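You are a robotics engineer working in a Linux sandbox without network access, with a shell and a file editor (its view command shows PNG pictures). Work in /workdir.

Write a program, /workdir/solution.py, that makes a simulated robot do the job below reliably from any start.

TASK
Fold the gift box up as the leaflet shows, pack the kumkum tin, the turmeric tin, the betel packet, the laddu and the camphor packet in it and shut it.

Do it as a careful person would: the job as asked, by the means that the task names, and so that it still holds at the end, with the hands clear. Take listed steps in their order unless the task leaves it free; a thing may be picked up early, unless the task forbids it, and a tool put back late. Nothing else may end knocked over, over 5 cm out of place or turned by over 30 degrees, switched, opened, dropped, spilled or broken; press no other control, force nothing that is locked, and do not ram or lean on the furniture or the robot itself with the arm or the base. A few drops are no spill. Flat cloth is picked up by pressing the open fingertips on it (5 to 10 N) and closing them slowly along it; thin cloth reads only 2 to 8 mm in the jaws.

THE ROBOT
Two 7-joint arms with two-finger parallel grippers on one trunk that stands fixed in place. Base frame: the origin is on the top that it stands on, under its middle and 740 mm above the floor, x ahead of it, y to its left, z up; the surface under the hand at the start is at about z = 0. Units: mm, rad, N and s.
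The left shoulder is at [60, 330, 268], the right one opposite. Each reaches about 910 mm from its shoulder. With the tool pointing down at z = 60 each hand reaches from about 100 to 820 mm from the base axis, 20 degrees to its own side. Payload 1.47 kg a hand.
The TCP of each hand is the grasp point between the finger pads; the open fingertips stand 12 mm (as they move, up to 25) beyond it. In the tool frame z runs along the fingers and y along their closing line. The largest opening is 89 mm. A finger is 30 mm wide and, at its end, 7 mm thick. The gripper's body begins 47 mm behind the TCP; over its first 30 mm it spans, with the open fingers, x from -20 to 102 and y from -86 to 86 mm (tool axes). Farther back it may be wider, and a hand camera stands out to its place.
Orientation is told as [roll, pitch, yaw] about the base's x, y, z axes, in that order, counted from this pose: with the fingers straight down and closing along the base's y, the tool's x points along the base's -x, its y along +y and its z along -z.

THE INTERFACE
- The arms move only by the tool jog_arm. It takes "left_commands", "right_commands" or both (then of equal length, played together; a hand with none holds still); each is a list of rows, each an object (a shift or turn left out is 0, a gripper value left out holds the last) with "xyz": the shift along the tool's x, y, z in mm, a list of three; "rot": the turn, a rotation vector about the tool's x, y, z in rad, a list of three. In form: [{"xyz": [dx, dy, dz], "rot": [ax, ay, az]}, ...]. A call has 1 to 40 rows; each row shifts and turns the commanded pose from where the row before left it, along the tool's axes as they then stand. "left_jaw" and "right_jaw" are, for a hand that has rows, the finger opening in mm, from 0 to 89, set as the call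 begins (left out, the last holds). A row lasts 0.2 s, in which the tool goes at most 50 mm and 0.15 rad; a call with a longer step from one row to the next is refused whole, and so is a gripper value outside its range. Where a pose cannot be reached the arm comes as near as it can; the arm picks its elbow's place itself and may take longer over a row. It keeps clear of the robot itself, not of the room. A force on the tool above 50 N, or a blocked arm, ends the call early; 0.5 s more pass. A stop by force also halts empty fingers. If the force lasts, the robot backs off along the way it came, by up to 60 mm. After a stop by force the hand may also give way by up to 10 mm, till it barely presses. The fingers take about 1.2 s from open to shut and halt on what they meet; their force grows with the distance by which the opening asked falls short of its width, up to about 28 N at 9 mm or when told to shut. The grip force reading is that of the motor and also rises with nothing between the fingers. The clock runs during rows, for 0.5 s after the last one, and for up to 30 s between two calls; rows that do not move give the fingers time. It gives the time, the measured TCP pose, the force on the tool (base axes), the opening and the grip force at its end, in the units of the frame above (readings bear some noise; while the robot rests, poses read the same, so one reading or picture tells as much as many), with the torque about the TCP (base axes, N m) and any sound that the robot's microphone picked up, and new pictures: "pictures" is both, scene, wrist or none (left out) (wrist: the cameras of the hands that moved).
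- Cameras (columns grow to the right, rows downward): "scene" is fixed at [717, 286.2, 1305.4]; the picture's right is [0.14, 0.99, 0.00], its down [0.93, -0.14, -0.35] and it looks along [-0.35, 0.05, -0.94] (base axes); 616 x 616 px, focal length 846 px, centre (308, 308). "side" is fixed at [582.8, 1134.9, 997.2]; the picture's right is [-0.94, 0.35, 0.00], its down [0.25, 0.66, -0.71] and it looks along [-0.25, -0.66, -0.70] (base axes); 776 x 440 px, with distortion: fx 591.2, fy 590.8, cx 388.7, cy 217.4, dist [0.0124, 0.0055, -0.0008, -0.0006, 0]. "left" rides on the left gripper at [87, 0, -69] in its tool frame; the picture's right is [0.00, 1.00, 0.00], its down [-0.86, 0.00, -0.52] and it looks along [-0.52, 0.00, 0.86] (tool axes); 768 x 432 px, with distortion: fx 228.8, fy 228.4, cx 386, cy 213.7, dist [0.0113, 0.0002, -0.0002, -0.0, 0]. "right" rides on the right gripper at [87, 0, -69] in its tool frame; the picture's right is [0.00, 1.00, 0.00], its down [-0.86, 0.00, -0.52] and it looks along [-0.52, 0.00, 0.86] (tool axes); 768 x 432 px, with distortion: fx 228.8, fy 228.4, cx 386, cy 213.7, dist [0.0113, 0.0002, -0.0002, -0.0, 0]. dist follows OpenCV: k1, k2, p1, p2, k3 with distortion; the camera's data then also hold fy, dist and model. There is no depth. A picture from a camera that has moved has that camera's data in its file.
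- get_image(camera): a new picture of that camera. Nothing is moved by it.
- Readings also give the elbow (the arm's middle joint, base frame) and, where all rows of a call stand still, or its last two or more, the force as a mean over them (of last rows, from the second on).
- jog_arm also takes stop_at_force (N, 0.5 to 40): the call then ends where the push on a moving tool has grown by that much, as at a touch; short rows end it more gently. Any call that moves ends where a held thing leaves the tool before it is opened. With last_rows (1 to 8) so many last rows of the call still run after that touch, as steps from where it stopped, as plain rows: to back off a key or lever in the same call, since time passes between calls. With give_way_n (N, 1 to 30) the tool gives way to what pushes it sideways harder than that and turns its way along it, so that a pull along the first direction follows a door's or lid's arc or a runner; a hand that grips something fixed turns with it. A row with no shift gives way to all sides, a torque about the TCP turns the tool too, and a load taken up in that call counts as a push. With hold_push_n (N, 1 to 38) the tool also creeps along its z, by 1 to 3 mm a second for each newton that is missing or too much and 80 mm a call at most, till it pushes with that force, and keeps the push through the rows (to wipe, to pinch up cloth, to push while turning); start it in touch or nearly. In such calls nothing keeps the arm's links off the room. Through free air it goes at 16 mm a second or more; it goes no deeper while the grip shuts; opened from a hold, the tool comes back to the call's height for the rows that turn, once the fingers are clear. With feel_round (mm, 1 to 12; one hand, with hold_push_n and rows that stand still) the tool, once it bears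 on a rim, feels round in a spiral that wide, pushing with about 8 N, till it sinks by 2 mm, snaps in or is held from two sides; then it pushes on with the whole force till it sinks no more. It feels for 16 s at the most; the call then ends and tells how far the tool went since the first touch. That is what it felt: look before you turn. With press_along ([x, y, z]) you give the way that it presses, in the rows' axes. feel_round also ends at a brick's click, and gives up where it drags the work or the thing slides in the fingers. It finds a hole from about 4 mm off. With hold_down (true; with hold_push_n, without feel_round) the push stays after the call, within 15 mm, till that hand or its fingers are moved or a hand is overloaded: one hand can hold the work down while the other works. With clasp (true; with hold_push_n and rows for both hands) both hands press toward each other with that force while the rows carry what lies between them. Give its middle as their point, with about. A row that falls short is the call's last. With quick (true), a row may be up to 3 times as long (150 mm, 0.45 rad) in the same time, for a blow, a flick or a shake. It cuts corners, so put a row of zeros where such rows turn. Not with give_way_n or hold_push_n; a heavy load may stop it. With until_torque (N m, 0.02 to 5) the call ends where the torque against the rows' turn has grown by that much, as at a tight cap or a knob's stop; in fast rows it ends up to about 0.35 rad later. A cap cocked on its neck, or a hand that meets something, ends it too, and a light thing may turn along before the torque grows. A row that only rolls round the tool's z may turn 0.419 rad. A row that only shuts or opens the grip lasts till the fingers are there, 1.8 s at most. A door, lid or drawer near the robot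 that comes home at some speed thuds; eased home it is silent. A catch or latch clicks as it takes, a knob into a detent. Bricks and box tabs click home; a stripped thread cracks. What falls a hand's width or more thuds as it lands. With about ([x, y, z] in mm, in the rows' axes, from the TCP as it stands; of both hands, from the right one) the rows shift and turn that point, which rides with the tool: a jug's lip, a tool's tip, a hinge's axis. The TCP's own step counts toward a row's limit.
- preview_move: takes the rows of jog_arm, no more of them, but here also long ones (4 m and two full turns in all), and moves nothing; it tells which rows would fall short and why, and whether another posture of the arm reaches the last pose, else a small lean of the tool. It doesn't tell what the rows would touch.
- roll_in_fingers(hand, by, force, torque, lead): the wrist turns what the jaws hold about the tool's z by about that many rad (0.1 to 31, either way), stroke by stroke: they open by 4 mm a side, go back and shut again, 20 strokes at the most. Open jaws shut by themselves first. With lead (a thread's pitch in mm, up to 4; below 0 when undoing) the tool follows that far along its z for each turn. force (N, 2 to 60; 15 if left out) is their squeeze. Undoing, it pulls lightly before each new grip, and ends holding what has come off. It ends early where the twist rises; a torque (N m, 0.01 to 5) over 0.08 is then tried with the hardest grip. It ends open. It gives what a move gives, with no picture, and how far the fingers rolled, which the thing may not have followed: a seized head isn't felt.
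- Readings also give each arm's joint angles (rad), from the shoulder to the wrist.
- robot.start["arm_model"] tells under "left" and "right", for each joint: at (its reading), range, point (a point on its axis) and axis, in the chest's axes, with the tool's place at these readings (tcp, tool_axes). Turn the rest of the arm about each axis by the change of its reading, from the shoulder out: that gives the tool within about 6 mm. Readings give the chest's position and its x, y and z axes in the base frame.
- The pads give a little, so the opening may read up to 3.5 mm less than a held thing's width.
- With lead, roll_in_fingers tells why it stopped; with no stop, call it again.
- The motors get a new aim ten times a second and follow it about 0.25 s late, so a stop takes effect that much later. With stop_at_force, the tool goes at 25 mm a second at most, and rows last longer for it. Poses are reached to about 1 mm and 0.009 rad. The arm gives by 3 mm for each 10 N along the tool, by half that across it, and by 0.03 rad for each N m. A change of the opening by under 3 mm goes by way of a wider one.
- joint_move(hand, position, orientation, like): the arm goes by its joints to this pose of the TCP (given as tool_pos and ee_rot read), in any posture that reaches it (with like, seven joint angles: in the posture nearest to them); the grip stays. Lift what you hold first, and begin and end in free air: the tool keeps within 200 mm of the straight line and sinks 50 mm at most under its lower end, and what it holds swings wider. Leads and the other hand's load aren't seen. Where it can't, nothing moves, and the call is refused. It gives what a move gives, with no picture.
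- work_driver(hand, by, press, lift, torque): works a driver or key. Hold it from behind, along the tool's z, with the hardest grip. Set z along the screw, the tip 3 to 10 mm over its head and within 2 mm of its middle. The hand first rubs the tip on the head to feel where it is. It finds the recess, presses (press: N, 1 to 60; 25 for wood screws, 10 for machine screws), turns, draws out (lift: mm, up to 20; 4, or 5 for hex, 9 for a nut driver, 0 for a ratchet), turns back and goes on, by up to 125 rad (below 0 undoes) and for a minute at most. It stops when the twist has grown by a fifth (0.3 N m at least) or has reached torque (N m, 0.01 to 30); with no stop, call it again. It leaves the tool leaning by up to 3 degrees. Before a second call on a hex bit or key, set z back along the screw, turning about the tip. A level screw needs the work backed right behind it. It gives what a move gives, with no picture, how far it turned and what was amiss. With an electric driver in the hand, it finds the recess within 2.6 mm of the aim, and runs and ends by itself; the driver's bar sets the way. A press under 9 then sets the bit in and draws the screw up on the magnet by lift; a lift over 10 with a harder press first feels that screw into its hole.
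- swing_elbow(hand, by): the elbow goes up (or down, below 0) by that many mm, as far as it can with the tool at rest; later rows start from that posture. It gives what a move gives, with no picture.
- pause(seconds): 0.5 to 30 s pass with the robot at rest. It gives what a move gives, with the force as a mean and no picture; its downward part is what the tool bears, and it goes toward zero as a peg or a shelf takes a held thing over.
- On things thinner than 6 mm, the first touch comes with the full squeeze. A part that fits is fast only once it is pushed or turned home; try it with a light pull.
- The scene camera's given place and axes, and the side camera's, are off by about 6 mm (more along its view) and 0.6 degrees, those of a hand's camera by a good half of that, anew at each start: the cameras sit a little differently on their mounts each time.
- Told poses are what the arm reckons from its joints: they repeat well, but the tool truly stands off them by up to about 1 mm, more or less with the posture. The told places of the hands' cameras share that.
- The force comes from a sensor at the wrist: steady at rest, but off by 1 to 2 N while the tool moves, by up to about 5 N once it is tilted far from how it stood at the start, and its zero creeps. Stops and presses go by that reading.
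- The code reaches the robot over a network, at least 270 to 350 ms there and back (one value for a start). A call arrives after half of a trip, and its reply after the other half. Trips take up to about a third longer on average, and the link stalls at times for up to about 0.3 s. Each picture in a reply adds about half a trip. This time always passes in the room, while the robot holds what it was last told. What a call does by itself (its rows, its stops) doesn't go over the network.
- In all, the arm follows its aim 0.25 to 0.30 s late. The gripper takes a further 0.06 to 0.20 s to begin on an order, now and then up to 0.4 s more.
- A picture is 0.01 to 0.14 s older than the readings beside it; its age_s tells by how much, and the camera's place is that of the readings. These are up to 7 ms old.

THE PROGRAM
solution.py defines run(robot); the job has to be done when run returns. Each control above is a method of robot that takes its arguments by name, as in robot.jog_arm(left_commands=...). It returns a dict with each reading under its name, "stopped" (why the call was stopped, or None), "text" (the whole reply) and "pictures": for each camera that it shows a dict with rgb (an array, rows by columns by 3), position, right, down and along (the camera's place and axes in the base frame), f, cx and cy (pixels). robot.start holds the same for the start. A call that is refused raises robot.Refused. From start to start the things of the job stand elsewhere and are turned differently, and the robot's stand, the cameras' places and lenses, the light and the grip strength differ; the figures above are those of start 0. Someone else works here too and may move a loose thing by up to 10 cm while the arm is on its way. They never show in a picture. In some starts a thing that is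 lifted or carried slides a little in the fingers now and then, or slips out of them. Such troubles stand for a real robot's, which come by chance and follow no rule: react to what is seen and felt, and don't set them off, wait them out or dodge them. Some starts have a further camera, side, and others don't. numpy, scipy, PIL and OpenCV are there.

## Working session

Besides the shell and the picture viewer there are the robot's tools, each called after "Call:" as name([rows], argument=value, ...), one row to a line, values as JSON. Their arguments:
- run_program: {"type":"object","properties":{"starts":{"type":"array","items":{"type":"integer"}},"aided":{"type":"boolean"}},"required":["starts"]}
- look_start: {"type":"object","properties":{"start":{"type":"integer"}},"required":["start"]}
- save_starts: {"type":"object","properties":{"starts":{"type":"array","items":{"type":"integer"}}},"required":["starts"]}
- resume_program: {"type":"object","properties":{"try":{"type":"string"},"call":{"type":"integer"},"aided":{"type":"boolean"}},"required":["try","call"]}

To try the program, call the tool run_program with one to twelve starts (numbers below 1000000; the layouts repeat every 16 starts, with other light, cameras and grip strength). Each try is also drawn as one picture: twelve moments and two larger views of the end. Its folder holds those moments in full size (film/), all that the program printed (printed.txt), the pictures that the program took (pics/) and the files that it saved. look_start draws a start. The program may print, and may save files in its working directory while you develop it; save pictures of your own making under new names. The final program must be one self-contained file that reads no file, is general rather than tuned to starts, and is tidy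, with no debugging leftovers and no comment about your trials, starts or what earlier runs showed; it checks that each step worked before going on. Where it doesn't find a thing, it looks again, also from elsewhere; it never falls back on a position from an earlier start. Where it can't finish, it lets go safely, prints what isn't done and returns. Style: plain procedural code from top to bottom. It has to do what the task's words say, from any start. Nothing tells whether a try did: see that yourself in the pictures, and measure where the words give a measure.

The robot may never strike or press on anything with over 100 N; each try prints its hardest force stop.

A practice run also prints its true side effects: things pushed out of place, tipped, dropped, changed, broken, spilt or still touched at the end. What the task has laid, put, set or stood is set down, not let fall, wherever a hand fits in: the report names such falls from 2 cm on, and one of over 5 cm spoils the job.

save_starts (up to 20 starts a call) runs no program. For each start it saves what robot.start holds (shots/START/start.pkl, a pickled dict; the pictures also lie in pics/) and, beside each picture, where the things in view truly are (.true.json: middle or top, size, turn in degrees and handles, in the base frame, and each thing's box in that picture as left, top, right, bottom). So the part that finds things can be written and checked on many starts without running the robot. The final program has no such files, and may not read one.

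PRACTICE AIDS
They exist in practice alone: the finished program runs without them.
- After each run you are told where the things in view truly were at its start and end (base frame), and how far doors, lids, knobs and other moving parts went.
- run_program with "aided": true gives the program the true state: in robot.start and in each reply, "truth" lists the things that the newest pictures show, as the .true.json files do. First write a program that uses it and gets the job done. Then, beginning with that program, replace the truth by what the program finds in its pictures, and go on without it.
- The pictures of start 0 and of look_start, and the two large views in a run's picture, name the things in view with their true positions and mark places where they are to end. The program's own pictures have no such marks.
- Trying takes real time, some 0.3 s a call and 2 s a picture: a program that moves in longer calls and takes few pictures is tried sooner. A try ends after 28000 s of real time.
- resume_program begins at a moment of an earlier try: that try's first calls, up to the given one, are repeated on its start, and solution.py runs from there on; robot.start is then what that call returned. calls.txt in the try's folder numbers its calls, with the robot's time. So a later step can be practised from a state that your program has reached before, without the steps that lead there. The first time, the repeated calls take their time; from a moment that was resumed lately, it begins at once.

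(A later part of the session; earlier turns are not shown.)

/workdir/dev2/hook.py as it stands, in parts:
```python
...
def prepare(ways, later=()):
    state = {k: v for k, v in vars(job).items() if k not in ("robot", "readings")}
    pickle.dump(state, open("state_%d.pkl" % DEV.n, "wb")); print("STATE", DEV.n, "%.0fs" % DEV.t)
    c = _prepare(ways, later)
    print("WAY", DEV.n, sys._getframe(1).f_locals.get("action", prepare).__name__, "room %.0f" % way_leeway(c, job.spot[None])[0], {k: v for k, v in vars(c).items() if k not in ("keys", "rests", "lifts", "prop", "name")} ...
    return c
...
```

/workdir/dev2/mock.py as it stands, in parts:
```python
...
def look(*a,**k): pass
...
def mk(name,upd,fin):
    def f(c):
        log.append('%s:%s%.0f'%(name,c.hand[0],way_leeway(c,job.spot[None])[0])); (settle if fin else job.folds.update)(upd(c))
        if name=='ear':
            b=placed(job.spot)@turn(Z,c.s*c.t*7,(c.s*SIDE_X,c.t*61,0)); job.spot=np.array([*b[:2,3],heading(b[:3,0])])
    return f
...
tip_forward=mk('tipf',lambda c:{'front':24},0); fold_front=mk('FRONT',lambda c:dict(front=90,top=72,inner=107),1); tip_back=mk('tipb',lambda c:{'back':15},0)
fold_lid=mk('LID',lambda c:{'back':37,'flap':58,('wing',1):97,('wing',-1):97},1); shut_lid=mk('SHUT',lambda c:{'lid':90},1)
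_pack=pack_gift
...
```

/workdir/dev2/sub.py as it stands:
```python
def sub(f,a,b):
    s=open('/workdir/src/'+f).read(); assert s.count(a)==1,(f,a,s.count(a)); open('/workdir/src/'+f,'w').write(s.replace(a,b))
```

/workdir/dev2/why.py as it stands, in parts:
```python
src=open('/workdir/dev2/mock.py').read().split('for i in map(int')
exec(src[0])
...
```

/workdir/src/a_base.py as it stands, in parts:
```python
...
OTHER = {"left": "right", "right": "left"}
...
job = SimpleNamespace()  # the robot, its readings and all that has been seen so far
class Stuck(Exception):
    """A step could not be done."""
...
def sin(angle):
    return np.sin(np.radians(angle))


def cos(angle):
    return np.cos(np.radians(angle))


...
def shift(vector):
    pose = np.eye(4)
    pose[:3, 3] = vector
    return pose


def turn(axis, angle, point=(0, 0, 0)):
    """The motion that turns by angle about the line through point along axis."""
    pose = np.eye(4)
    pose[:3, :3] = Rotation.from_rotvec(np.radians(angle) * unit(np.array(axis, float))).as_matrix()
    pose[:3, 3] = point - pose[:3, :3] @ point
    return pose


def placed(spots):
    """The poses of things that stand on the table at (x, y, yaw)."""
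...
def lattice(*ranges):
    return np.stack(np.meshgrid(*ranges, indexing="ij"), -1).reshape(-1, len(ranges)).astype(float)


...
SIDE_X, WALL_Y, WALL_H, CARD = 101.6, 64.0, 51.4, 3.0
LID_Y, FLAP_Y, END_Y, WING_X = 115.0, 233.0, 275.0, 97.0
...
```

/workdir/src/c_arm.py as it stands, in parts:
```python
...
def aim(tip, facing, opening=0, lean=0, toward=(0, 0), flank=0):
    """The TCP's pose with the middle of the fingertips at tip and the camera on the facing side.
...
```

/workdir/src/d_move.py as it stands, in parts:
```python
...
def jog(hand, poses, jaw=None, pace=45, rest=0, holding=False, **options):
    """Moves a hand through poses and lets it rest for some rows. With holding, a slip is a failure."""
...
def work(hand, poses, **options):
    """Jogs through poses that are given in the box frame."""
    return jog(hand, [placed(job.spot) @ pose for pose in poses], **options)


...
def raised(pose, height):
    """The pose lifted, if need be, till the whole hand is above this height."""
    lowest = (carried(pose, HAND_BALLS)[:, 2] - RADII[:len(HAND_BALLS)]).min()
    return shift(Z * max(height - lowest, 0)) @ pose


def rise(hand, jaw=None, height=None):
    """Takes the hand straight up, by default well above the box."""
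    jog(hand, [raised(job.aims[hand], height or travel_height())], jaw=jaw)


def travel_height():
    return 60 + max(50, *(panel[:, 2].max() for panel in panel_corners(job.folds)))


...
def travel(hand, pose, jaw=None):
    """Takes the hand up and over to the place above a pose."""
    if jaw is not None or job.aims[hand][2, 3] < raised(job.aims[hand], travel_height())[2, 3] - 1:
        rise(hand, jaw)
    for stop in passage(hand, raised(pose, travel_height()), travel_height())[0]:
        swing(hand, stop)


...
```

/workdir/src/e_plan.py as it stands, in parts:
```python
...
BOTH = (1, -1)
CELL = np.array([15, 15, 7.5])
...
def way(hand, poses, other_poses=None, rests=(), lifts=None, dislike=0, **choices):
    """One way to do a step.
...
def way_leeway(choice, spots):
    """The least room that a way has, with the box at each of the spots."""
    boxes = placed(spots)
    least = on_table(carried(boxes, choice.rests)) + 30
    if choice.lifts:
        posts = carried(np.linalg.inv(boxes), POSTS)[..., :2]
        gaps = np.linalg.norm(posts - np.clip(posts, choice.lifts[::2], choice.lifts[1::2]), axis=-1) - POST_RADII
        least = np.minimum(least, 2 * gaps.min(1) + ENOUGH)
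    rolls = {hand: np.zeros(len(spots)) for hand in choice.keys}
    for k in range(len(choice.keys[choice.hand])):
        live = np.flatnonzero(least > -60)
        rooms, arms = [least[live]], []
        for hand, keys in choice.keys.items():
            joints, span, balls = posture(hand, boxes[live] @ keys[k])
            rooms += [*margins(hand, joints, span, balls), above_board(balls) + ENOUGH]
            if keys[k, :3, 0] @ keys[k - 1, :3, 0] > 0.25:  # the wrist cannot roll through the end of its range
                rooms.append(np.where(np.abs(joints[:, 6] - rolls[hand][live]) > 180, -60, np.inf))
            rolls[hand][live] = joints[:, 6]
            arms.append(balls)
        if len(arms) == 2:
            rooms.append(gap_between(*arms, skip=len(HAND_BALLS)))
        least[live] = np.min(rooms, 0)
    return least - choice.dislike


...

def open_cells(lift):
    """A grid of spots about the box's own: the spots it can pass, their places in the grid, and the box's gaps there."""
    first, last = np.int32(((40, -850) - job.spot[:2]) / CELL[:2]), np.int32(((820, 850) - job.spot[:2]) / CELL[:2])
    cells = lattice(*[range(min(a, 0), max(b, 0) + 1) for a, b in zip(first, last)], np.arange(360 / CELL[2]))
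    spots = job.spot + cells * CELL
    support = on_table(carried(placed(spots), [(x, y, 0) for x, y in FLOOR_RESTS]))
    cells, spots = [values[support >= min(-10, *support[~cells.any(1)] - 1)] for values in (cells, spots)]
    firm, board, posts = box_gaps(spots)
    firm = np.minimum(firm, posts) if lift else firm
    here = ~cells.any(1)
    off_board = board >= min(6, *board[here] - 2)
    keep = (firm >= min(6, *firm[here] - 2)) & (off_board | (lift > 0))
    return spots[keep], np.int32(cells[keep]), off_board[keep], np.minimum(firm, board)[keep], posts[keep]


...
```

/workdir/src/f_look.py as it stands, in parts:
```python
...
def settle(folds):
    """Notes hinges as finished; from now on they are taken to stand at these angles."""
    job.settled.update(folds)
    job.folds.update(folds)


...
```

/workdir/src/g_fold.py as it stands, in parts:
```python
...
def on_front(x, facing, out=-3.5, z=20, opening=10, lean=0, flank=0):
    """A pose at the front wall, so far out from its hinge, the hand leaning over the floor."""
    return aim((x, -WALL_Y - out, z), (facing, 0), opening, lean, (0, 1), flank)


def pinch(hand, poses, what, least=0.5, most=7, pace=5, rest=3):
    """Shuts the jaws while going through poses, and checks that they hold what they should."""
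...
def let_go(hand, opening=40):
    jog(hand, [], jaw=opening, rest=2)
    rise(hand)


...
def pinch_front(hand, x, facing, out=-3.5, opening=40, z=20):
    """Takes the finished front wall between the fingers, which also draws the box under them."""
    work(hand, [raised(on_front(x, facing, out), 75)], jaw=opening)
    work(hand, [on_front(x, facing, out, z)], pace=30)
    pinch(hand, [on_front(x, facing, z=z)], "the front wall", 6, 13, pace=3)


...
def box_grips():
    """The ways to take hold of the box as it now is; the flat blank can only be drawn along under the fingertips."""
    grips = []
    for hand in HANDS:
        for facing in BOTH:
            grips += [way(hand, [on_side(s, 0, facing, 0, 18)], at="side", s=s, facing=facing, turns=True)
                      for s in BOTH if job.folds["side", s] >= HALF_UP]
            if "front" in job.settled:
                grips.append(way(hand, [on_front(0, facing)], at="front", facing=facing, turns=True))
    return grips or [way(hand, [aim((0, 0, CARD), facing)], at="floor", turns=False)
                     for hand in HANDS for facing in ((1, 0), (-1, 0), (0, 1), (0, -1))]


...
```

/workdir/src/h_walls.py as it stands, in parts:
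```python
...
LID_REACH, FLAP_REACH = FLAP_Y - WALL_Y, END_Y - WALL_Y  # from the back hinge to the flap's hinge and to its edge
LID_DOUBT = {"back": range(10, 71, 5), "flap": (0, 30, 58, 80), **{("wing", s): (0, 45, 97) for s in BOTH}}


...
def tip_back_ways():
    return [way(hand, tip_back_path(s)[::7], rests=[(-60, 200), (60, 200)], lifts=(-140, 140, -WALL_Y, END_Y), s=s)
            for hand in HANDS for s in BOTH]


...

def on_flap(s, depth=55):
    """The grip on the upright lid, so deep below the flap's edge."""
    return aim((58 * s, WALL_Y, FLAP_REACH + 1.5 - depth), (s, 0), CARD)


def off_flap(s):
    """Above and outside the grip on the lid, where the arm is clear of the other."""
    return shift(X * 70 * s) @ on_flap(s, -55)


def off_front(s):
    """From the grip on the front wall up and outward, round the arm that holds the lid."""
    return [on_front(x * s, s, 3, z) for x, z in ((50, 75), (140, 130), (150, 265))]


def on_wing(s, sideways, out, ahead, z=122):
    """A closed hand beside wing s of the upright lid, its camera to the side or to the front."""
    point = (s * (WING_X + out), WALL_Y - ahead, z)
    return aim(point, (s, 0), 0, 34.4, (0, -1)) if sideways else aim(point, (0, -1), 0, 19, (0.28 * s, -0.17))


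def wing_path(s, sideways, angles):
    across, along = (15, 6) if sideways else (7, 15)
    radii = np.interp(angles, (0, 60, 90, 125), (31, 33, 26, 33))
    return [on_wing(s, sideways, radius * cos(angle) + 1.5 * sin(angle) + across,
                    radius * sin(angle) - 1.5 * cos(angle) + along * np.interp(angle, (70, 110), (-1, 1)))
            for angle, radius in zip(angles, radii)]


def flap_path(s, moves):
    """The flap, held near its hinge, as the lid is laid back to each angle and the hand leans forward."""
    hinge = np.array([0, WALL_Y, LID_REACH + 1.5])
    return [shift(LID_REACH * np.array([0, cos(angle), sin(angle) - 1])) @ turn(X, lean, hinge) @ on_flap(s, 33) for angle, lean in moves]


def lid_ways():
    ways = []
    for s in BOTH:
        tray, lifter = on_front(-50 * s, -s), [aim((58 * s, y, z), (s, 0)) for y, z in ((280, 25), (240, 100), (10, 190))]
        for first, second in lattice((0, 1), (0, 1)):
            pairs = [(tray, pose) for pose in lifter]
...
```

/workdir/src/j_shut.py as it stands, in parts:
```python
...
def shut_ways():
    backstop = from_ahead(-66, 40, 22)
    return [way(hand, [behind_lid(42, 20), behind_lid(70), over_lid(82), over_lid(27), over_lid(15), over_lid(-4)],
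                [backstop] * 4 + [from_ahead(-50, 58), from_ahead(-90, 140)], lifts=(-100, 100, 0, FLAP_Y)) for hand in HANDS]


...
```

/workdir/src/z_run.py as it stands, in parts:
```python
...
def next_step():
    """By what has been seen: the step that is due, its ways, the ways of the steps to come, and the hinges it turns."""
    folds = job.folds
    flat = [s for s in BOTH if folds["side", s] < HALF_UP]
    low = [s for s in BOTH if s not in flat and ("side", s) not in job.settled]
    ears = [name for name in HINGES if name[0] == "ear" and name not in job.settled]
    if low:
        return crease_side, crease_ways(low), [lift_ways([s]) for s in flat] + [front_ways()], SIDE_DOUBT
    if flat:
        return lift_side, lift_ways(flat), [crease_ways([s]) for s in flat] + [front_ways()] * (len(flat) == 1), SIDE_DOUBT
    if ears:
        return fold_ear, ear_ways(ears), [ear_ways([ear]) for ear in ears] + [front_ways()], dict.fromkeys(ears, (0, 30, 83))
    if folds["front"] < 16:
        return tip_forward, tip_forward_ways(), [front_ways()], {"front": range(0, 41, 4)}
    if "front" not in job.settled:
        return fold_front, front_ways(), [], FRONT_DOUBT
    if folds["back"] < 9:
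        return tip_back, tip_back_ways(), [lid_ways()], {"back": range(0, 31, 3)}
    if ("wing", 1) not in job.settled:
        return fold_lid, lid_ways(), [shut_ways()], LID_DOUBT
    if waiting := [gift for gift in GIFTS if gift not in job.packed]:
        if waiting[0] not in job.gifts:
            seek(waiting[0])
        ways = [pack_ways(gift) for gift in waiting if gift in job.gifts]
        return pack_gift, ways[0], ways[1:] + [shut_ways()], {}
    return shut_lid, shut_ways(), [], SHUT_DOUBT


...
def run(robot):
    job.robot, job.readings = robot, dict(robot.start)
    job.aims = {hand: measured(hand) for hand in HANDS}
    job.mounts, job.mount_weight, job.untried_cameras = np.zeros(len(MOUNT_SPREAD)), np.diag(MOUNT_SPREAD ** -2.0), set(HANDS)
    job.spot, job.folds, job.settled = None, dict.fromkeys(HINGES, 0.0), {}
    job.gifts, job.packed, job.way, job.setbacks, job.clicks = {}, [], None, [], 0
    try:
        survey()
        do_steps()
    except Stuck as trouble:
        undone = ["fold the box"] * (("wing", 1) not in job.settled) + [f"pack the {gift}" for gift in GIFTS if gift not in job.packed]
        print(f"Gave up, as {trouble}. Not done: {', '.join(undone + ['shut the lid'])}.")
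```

View /tmp/o.png

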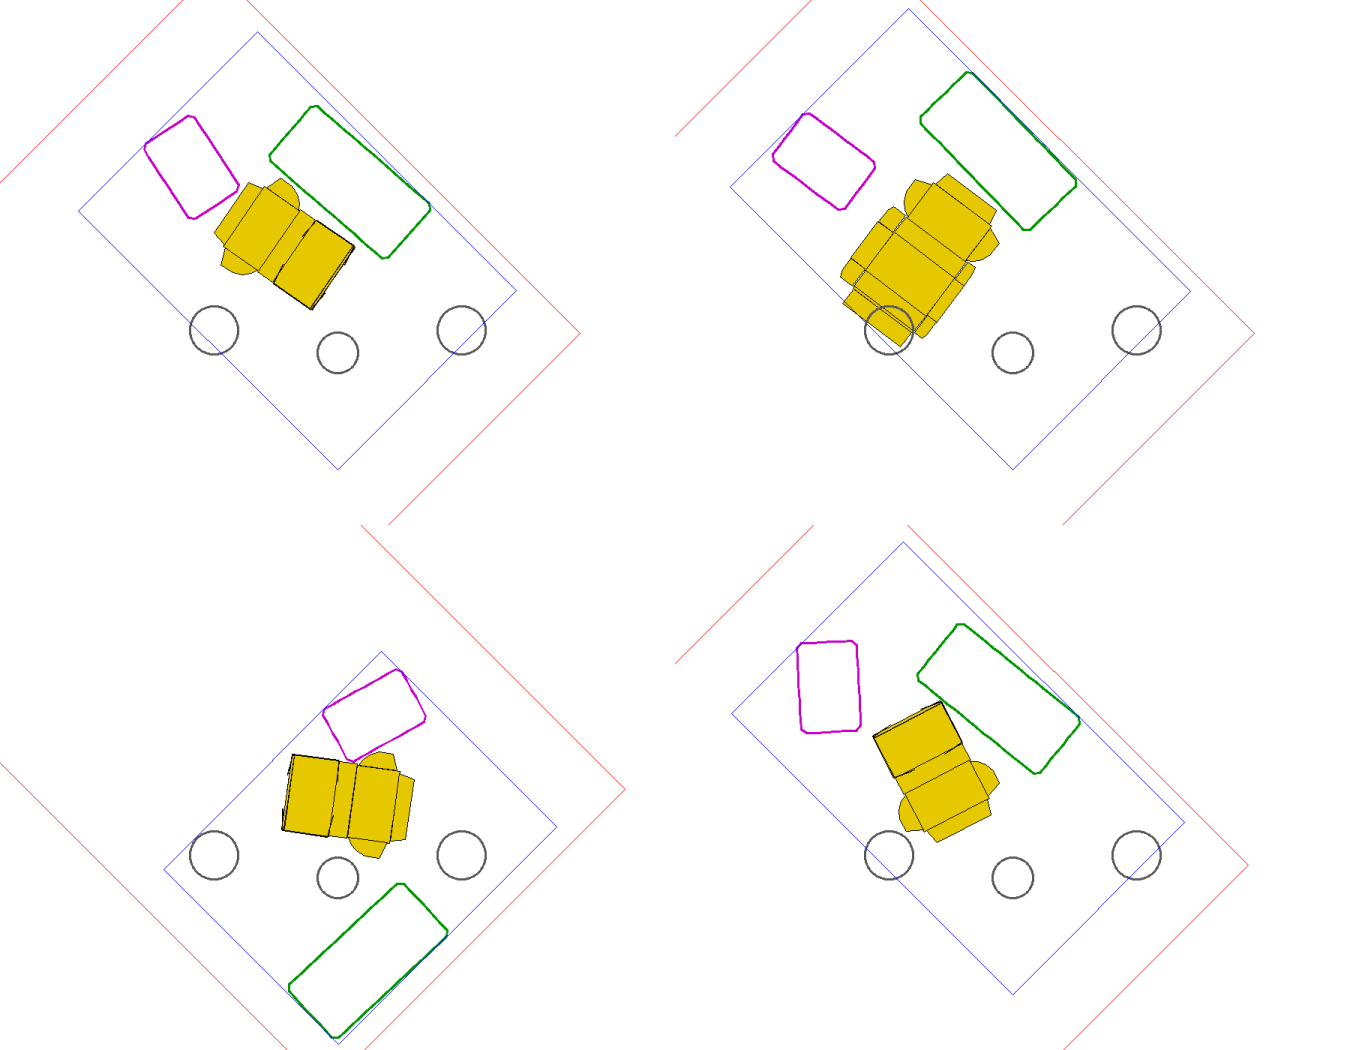

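```bash
cd /workdir; cp -r src /tmp/src_096; cat > /tmp/ed4.py <<'E'
exec(open('/workdir/dev2/sub.py').read())
s=open('/workdir/src/h_walls.py').read()
a=s.index('def on_flap(')
s=s[:a]+'''def on_flap(s, depth=55):
    """The grip on the upright lid, so deep below the flap's edge."""
    return aim((58 * s, WALL_Y, FLAP_REACH + 1.5 - depth), (s, 0), CARD)


def at_flap_edge(s, angle, gap=-1, below=None):
    """An open hand with its rear finger behind the flap's edge, when the lid stands at this angle."""
    below = below or np.interp(angle, (20, 60), (30, 20))
    return aim((58 * s, WALL_Y + FLAP_REACH * cos(angle) + gap - 25, 1.5 + FLAP_REACH * sin(angle) - below), (s, 0), 50)


def raising_keys(s):
    """The hand on the tray, at side s, and the other hand as it raises the lid."""
    return [(on_front(50 * s, s), at_flap_edge(-s, angle, 12)) for angle in (np.clip(job.folds["back"], 12, 45), 50, 102)]


def raise_lid(hand, s, depth):
    """One hand holds the tray; the other catches the flap's edge, swings the back wall and lid upright and takes hold of them."""
    holder, start = OTHER[hand], np.clip(job.folds["back"], 12, 45)
    pinch_front(hand, 50 * s, s)
    travel(holder, placed(job.spot) @ at_flap_edge(-s, start, 12), jaw=50)
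    work(holder, [at_flap_edge(-s, start, 12)], pace=30)
    work(holder, [at_flap_edge(-s, angle) for angle in np.linspace(start, 98, 16)], rest=3)
    job.folds.update(back=90)
    work(holder, [at_flap_edge(-s, 90, 0, 22), at_flap_edge(-s, 90, 0, depth - 3)])
    pinch(holder, [on_flap(-s, depth)], "the lid")


def on_wing(s, sideways, out, ahead, z=122):
    """A closed hand beside wing s of the upright lid, its camera to the side or to the front."""
    point = (s * (WING_X + out), WALL_Y - ahead, z)
    return aim(point, (s, 0), 0, 34.4, (0, -1)) if sideways else aim(point, (0, -1), 0, 19, (0.28 * s, -0.17))


def wing_path(s, sideways, angles):
    across, along = (15, 6) if sideways else (7, 15)
    radii = np.interp(angles, (0, 60, 90, 125), (31, 33, 26, 33))
    return [on_wing(s, sideways, radius * cos(angle) + 1.5 * sin(angle) + across,
                    radius * sin(angle) - 1.5 * cos(angle) + along * np.interp(angle, (70, 110), (-1, 1)))
            for angle, radius in zip(angles, radii)]


def wing_ways(wings):
    """On its way between the tray and the wing, the hand keeps more or less wide of the arm that holds the lid."""
    ways = []
    for s, sideways, wide in lattice(wings, (0, 1), (30, 100)).astype(int):
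        detour = [on_front((50 + out) * s, s, 3, z) for out, z in ((0, 75), (wide, 130), (wide, 265))]
        pairs = raising_keys(s) + [(pose, on_flap(-s)) for pose in (*detour[1:], *wing_path(s, sideways, (0, 170)))]
        ways += [way(hand, *zip(*pairs), lifts=(-140, 140, 0, END_Y), s=s, sideways=sideways, detour=detour) for hand in HANDS]
    return ways


def fold_wing(choice):
    """While the other hand holds the lid upright, this one sweeps a wing round to the front and well past square."""
    hand, holder, s, sideways = choice.hand, OTHER[choice.hand], choice.s, choice.sideways
    behind = shift((2 * s, 26 if sideways else 16, 0)) @ wing_path(s, sideways, [0])[0]
    raise_lid(hand, s, 55)
    jog(hand, [], jaw=36, rest=2)
    work(hand, choice.detour)
    travel(hand, placed(job.spot) @ behind, jaw=0)
    work(hand, [behind])
    work(hand, wing_path(s, sideways, [*np.linspace(0, 90, 7), *np.linspace(100, 170, 6)]), rest=16)
    work(hand, [*wing_path(s, sideways, [120]), on_wing(s, sideways, 35, 45), on_wing(s, sideways, 40, 70, 250)])
    travel(hand, placed(job.spot) @ choice.detour[2], jaw=50)
    work(hand, choice.detour[1:2])
    pinch_front(hand, 50 * s, s, 8, 50)
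    jog(holder, [], jaw=50, rest=3)
    work(holder, [*(at_flap_edge(-s, angle) for angle in np.linspace(80, 44, 6)), at_flap_edge(-s, 42, 14)])
    job.folds.update({"back": 38, ("wing", s): 97})
    rise(holder)
    let_go(hand, 36)
    look(hand, holder, doubt=LID_DOUBT | {("wing", s): (0, 45, 97)})
    if job.folds["wing", s] < 70:
        raise Stuck("a wing of the lid did not stay in")
    settle({("wing", s): 93})


def flap_path(s, moves):
    """The flap, held near its hinge, as the lid is laid back to each angle and the hand leans forward."""
    hinge = np.array([0, WALL_Y, LID_REACH + 1.5])
    return [shift(LID_REACH * np.array([0, cos(angle), sin(angle) - 1])) @ turn(X, lean, hinge) @ on_flap(s, 33) for angle, lean in moves]


def flap_ways():
    return [way(hand, *zip(*raising_keys(s), (on_front(50 * s, s), *flap_path(-s, [(22, 48)]))), lifts=(-140, 140, 0, END_Y), s=s)
            for hand in HANDS for s in BOTH]


def fold_flap(choice):
    """Holds the flap upright and lays the lid back under it, so that it is bent well past square."""
    hand, holder, s = choice.hand, OTHER[choice.hand], choice.s
    raise_lid(hand, s, 33)
    work(holder, flap_path(-s, [*np.linspace((90, 0), (25, 15), 8), *np.linspace((25, 15), (22, 48), 5)]), rest=7, holding=True)
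    work(holder, flap_path(-s, np.linspace((22, 48), (45, 15), 6)))
    jog(holder, [], jaw=30, rest=2)
    jog(holder, [job.aims[holder] @ shift(-60 * Z)])
    job.folds.update(back=37, lid=4, flap=58)
    rise(holder)
    let_go(hand, 36)
    look(hand, holder, doubt=FLAP_DOUBT)
    if job.folds["flap"] < 35:
        raise Stuck("the lid's flap did not stay in")


'''
s=s.replace('''LID_DOUBT = {"back": range(10, 71, 5), "flap": (0, 30, 58, 80), **{("wing", s): (0, 45, 97) for s in BOTH}}
''','''LID_DOUBT = {"back": range(10, 71, 5)}
FLAP_DOUBT = LID_DOUBT | {"flap": (0, 30, 58, 80)}
''')
open('/workdir/src/h_walls.py','w').write(s)
sub('z_run.py','''        return tip_back, tip_back_ways(), [lid_ways()], {"back": range(0, 31, 3)}
    if ("wing", 1) not in job.settled:
        return fold_lid, lid_ways(), [shut_ways()], LID_DOUBT
''','''        return tip_back, tip_back_ways(), [wing_ways([s]) for s in wings], {"back": range(0, 31, 3)}
    if wings:
        return fold_wing, wing_ways(wings), [wing_ways([s]) for s in wings] + [flap_ways()], LID_DOUBT | {("wing", s): (0, 45, 97) for s in wings}
    if folds["flap"] < 35:
        return fold_flap, flap_ways(), [shut_ways()], FLAP_DOUBT
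''')
sub('z_run.py','''    if low:''','''    wings = [s for s in BOTH if ("wing", s) not in job.settled]
    if low:''')
sub('z_run.py','''(("wing", 1) not in job.settled)''','''int(job.folds["flap"] < 35)''')
sub('g_fold.py','''    return grips or [way(hand, [aim((0, 0, CARD), facing)], at="floor", turns=False)
                     for hand in HANDS for facing in ((1, 0), (-1, 0), (0, 1), (0, -1))]''','''    return grips or [way(hand, [aim((x, y, CARD), facing)], dislike=np.hypot(x, y) / 20, at="floor", turns=False)
                     for hand in HANDS for x, y in ((0, 0), (60, 35), (-60, 35), (0, 130)) for facing in ((1, 0), (-1, 0), (0, 1), (0, -1))]''')
sub('e_plan.py','def open_cells(lift):','def open_cells(lift, turning):')
sub('e_plan.py','np.arange(360 / CELL[2]))','np.arange(360 / CELL[2] if turning else 1))')
sub('e_plan.py','open_cells(lift)\n','open_cells(lift, grips[0].turns)\n')
s=open('/workdir/dev2/mock.py').read()
s=s.replace("fold_lid=mk('LID',lambda c:{'back':37,'flap':58,('wing',1):97,('wing',-1):97},1);","fold_wing=mk('WING',lambda c:job.folds.update(back=38) or {('wing',c.s):93},1); fold_flap=mk('FLAP',lambda c:{'back':37,'flap':58},0);")
open('/workdir/dev2/mock.py','w').write(s)
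s=open('/workdir/dev2/hook.py').read()
s=s.replace('"prop", "name")','"prop", "name", "detour")').replace('{k: v for k, v in vars(c).items() if k not in','{k: v if isinstance(v, str) else int(v) for k, v in vars(c).items() if k not in')
open('/workdir/dev2/hook.py','w').write(s)
E
python3 /tmp/ed4.py; python3 --version
python3 dev2/mock.py 0 8 11 13 1 2 3 4 > /tmp/a.txt 2>&1 & python3 dev2/mock.py 5 6 7 9 10 12 14 15 > /tmp/b.txt 2>&1; wait; cat /tmp/a.txt /tmp/b.txt | sed 's/\[[^]]*\])/)/g; s/calls [0-9]* rows [0-9]*//' | cut -c1-520
```

```text
Python 3.13.15
0 t28  lift:r-4 move(rsi n25>) crease:r33 lift:l23 crease:r45 ear:r50 ear:r44 move(rsi n12>) ear:l42 move(rsi n22>) ear:l78 move(lsi n38>) tipf:l23 CARRY(lsi n34>) FRONT:r7 tipb:l29 move(rfr n6>) WING:l2 move(rsi n23>) WING:l38 FLAP:l43 kum:l53/77 tur:r53/39L20 bet:l52/60 lad:l53/78 cam:l52/144 move(rfr n24>) SHUT:l33
8 t25  move(rfl n5>) lift:l10 move(lsi n18>) crease:l25 move(rsi n2>) lift:r19 crease:r43 ear:l59 ear:l52 ear:r14 move(rsi n5>) ear:r26 tipf:l24 move(rsi n3>) FRONT:l26 tipb:l47 WING:l19 move(rsi n14>) WING:r31 FLAP:r42 kum:l64/26 tur:l75/74 bet:l61/60 lad:l92/82 cam:l38/136 move(rfr n4>) SHUT:l38
11 t28  lift:l13 move(rsi n10>) crease:r24 move(rsi n4>) lift:r26 crease:r31 ear:r31 ear:l34 ear:r21 move(rsi n4>) ear:r39 move(rsi n10>) tipf:l27 move(rsi n11>) FRONT:r42 move(rfr n8>) tipb:r33 WING:r-16 move(rsi n30>) WING:l-9 move(rsi n44>) move(lsi n12>) FLAP:r31 !l[ 69.  28. 288. -31.] !l[ 92.  28. 303. -38.] !l[116.  28. 319. -41.] kum:r36/85 tur:r36/84 bet:r36/59 lad:r36/79 cam:r36/98 SHUT:l27
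13 t25  lift:l35 crease:l44 lift:l52 crease:l61 ear:l36 ear:l34 move(rsi n11>) ear:l35 move(rsi n2>) ear:r16 move(rsi n3>) tipf:l22 move(rsi n3>) FRONT:l8 tipb:l34 move(lfr n5>) WING:l33 move(rsi n16>) WING:r23 FLAP:r23 kum:l61/70 tur:l58/70 bet:l36/41 lad:l70/120 cam:l55/35 move(rfr n14>) SHUT:l32
1 t24  lift:l38 crease:l54 lift:r36 crease:l30 ear:r41 ear:r46 move(rsi n14>) ear:l42 move(rsi n2>) ear:r21 tipf:l15 move(rsi n2>) FRONT:l20 tipb:l31 WING:l29 move(rsi n17>) WING:r29 FLAP:r29 kum:l51/84 tur:l67/74 bet:l51/60 lad:l83/79 cam:l64/20 move(rfr n7>) SHUT:l40
2 t25  move(rfl n8>) lift:r19 move(rsi n2>) crease:l22 move(lsi n22>) lift:r19 crease:r40 ear:r44 ear:r63 ear:l25 ear:l23 tipf:r31 move(rsi n14>) FRONT:r19 tipb:r19 WING:r30 move(rsi n15>) WING:r27 FLAP:r27 !l[162. -10. 282. 265.] !l[152. -14. 297. 265.] !l[139. -10. 313. 265.] kum:r67/34 tur:r101/34 bet:l45/35L20 lad:l80/26L10 cam:l86/23 move(rsi n5>) SHUT:l37
3 t39  lift:r85 move(rsi n8>) crease:r39 lift:r26 crease:r45 ear:r70 ear:r66 ear:r59 ear:r56 move(rsi n4>) tipf:r43 CARRY(rsi n53>) FRONT:r31 move(rfr n17>) tipb:r70 WING:r38 WING:l43 FLAP:l49 kum:r90/67 tur:r132/34 bet:r124/61 lad:r122/105 cam:r110/106 move(rsi n10>) SHUT:l39
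4 t40  move(rfl n33>) lift:r61 crease:r54 move(rsi n19>) lift:r31 crease:r50 ear:r50 ear:r45 ear:r38 ear:l17 move(rsi n5>) tipf:r24 FRONT:r26 tipb:r37 move(rfr n8>) WING:r42 move(rfr n12>) WING:l48 FLAP:l40 move(rfr n7>) kum:l83/68 !l[ -9. 101. 168. 222.] tur:l80/108 bet:l92/39 lad:l89/78 cam:l88/105 SHUT:r26
5 t43  move(lfl n8>) lift:l42 crease:l42 lift:l42 crease:l42 ear:l42 ear:r46 ear:r67 ear:l14 move(rsi n17>) tipf:l35 FRONT:l26 move(rfr n22>) tipb:r27 move(rfr n3>) WING:r25 move(rfr n5>) WING:r27 FLAP:r25 kum:r28/78 tur:r28/75 bet:r28/31L10 lad:r28/29 cam:r28/27L20 move(rfr n5>) SHUT:l38
6 t50  lift:l39 crease:l73 lift:l19 crease:l33 ear:l52 ear:l98 ear:l41 ear:l27 tipf:l37 CARRY(lsi n36>) FRONT:l30 move(rfr n9>) tipb:r19 move(rfr n2>) WING:l22 move(rfr n10>) WING:l25 FLAP:l29 !l[102. 122. 312. -17.] !l[122. 122. 326. -28.] !l[143. 122. 326. -35.] kum:l29/51 tur:l89/113 bet:l40/60 !l[162. 169. 326.  -8.] lad:l82/82 cam:l58/109 !l[117. 101. 326. -20.] !l[146. 101. 326. -31.] move(rfr n8>) SHUT:r41
7 t33  move(rfl n3>) lift:l22 crease:r36 move(rsi n16>) lift:r22 crease:l29 ear:r63 ear:r54 ear:l12 move(rsi n7>) ear:l25 tipf:l36 FRONT:l18 tipb:r86 move(rfr n10>) WING:l26 move(rfr n14>) WING:r27 FLAP:r27 kum:r96/35L20 tur:r69/30L10 bet:r48/59 lad:r82/49 cam:r66/67 move(rfr n10>) SHUT:l38
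9 t31  lift:l88 crease:l66 lift:l14 crease:l33 ear:l112 ear:l50 ear:r32 move(rsi n6>) ear:r36 move(rsi n12>) tipf:r37 FRONT:r26 move(rfr n5>) tipb:r52 WING:r18 move(rfr n3>) WING:r39 FLAP:r33 kum:l42/28L10 tur:l42/24L20 bet:l42/60 lad:l42/39 cam:l39/18L10 SHUT:l42
10 t42  lift:r74 crease:r31 lift:r17 move(rsi n2>) crease:r51 ear:r88 ear:r50 ear:r111 ear:r49 tipf:r41 CARRY(rsi n52>) FRONT:r30 move(rfr n17>) tipb:l67 WING:r40 move(rfr n6>) WING:l43 FLAP:l44 kum:r29/51 tur:r85/64 bet:r41/60 lad:r51/107 cam:r96/111 move(rsi n17>) SHUT:r39
12 t23  lift:l36 move(lsi n18>) crease:l40 move(rsi n3>) lift:r17 crease:r42 ear:l60 ear:l60 ear:r16 move(rsi n5>) ear:r24 tipf:l14 FRONT:l13 tipb:l52 WING:l39 move(rsi n14>) WING:r43 FLAP:r43 kum:l69/75 tur:l32/89 bet:l70/58 lad:l77/79 cam:l56/113 move(rfr n4>) SHUT:l37
14 t17  lift:r69 crease:r40 lift:l24 crease:l39 ear:r41 ear:l49 ear:l93 move(rsi n8>) ear:l36 move(rsi n15>) tipf:r40 FRONT:r25 move(rfr n5>) tipb:r26 WING:r19 WING:r11 FLAP:r35 kum:r35/31L20 tur:r35/25L20 bet:r35/60 lad:r35/19 cam:r35/103 SHUT:l35
15 t19  lift:r36 crease:r49 lift:r38 crease:r21 ear:r45 ear:l32 move(rsi n10>) ear:r50 ear:l40 move(rsi n16>) tipf:r35 FRONT:r28 move(rfr n9>) tipb:l38 WING:r20 WING:r19 FLAP:r35 kum:r63/51L10 tur:r63/61 bet:r63/60 lad:r63/96 cam:r63/115 SHUT:l18
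```

```bash
cd /workdir; cat > /tmp/ed5.py <<'E'
exec(open('/workdir/dev2/sub.py').read())
sub('e_plan.py','''    rolls = {hand: np.zeros(len(spots)) for hand in choice.keys}
    for k in range(len(choice.keys[choice.hand])):
''','''    rolls = {hand: np.zeros(len(spots)) for hand in choice.keys}
    paths = {hand: np.array([raised(keys[0], travel_height()), *keys]) for hand, keys in choice.keys.items()}
    for k in range(len(paths[choice.hand])):
''')
sub('e_plan.py','''        for hand, keys in choice.keys.items():
            joints''','''        for hand, keys in paths.items():
            joints''')
sub('e_plan.py','''            if keys[k, :3, 0] @ keys[k - 1, :3, 0] > 0.25:''','''            if k and keys[k, :3, 0] @ keys[k - 1, :3, 0] > 0.25:''')
E
python3 /tmp/ed5.py; python3 dev2/why.py 11 > /tmp/a.txt 2>&1 & python3 dev2/why.py 0 > /tmp/b.txt 2>&1; wait; cut -c1-700 /tmp/a.txt; grep -v "^   key" /tmp/b.txt | cut -c1-700
```

```text
PLAN lift 0 room -16 16 ways None
  spot [217.  73. 172.] best -16 right -1 0 table 81
   lifts [356. 173.  30.]
   key 0 l[143.  -8.  74. 164. 185.] span 430 j[  83.   22.    0.  120.    0.   38. -105.] gap 11
   key 1 gap -16
   key 2 l[129.  29. 321.  -7. 166.] span 274 j[  69.  -40.   -0.  154.    0.   66. -119.] gap -4
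   key 3 l[152. -11. 269.  58. 133.] span 297 j[  74.  -26.   -0.  149.    0.   56. -114.]
   key 4 l[152. -11. 269.  58. 133.] span 297 j[  74.  -26.   -0.  149.    0.   56. -114.]
   key 5 l[152. -11. 269.  58. 133.] span 297 j[  74.  -26.   -0.  149.    0.   56. -114.]
   key 6 l[152. -11. 269.  58. 133.] span 297 j[  74.  -26.   -0.  149.    0.   56. -114.]
PLAN lift 0 room -10 8 ways ('right', 'side', array([ 322., -272.,  157.]))
  spot [ 322. -272.  157.] best -10 left 1 1 table 28
   lifts [1006.   38.  482.]
   key 2 r[160. 179.  87.   4. 162.] span 305 j[  5. -30.  -0. 148.  -0.  62.  28.]
   key 3 r[124. 160.  84.   6. 133.] span 269 j[ -5. -33.  -0. 155.  -0.  59.  18.]
   key 4 r[124. 160.  84.   6. 133.] span 269 j[ -5. -33.  -0. 155.  -0.  59.  18.]
   key 5 l[  7. -10. 132. 164. 162.] span 447 j[  77.   19.    0.  116.   52.   25. -170.] r[124. 160.  84.   6. 133.] span 269 j[ -5. -33.  -0. 155.  -0.  59.  18.]
   key 6 l[ -2.  45. 170. 164. 112.] span 474 j[  70.   23.    0.  109.   49.   31. -173.] r[124. 160.  84.   6. 133.] span 269 j[ -5. -33.  -0. 155.  -0.  59.  18.]
PLAN lift 0 room -10 8 ways None
  spot [ 322. -272.  157.] best -10 left 1 1 table 28
   lifts [1006.   38.  482.]
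   key 2 r[160. 179.  87.   4. 162.] span 305 j[  5. -30.  -0. 148.  -0.  62.  28.]
   key 3 r[124. 160.  84.   6. 133.] span 269 j[ -5. -33.  -0. 155.  -0.  59.  18.]
   key 4 r[124. 160.  84.   6. 133.] span 269 j[ -5. -33.  -0. 155.  -0.  59.  18.]
   key 5 l[  7. -10. 132. 164. 162.] span 447 j[  77.   19.    0.  116.   52.   25. -170.] r[124. 160.  84.   6. 133.] span 269 j[ -5. -33.  -0. 155.  -0.  59.  18.]
   key 6 l[ -2.  45. 170. 164. 112.] span 474 j[  70.   23.    0.  109.   49.   31. -173.] r[124. 160.  84.   6. 133.] span 269 j[ -5. -33.  -0. 155.  -0.  59.  18.]
11 t32 calls 0 rows 0 lift:l13 move(rsi n9>[246. 121. 104.]) crease:l30 move(rsi n5>[291.  91. 120.]) lift:r26 crease:r31 ear:l30 ear:r15 move(rsi n3>[283. 102. 120.]) ear:r28 ear:r49 move(rsi n12>[202.  -2. 172.]) tipf:r20 move(rsi n11>[232.  73. 127.]) FRONT:r22 move(rfr n7>[217.  73. 172.]) tipb:r30 WING:r-16 move(rsi n30>[ 322. -272.  157.]) WING:l-10 move(rsi n43>[ 172.  193. -120.]) move(lsi n12>[247. 133. -38.]) FLAP:r25 STUCK no room
PLAN lift 0 room -4 24 ways None
  spot [ 175.  240. -132.] best -4 right -1  table 146
   lifts [ 107. 1133.  691.]
PLAN lift 0 room -60 4 ways ('left', 'side', array([384., 573., -49.]))
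  spot [384. 573. -49.] best -60 right 1  table 34
   lifts [ 346. 1402.  901.]
PLAN lift 260 room 1 4 ways ('left', 'side', array([204.,  93., -19.]))
  spot [204.  93. -19.] best 1 right 1  table 236
   lifts [299. 431.  22.]
PLAN lift 0 room 8 8 ways ('right', 'side', array([264.,  93., -19.]))
  spot [264.  93. -19.] best 8 right -1 1 table 276
   lifts [142. 813. 284.]
PLAN lift 0 room 8 8 ways None
  spot [264.  93. -19.] best 8 right -1 1 table 276
   lifts [142. 813. 284.]
0 t32 calls 0 rows 0 lift:r-4 move(rsi n25>[235. 180.  56.]) crease:r33 lift:l23 crease:r45 ear:r50 ear:r44 move(rsi n12>[245. 105. 130.]) ear:l42 move(rsi n22>[200.  92. -19.]) ear:l78 move(lsi n38>[354. 558. -49.]) tipf:l23 CARRY(lsi n34>[204.  93. -19.]) move(rsi n21>[234.  93. 131.]) FRONT:r20 move(rfr n9>[339. 213. 123.]) tipb:l40 WING:l27 move(rsi n29>[264.  93. -19.]) WING:r8 FLAP:r36 STUCK no room
```

```bash
cd /workdir; wc -l src/*.py; ls runs | tail -8; cat dev2/build.sh
```

```text
  158 src/a_base.py
  304 src/b_vision.py
  113 src/c_arm.py
  191 src/d_move.py
  146 src/e_plan.py
  123 src/f_look.py
  266 src/g_fold.py
  259 src/h_walls.py
  160 src/i_pack.py
   60 src/j_shut.py
   83 src/z_run.py
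 1863 total
094_start9
095_start1
095_start14
095_start3
095_start5
095_start7
095_start9
096_start3
#!/bin/bash
# build.sh            -> final; build.sh dev [extra.py [state.pkl]] -> with hook
cd /workdir; cat src/*.py > solution.py
if [ "$1" = dev ]; then cat dev2/hook.py >> solution.py; fi
if [ -n "$3" ]; then python3 -c "import sys;print('STATE =',repr(open(sys.argv[1],'rb').read()))" $3 >> solution.py; fi
if [ -n "$2" ]; then cat $2 >> solution.py; fi
python3 -m py_compile solution.py && wc -l solution.py
```

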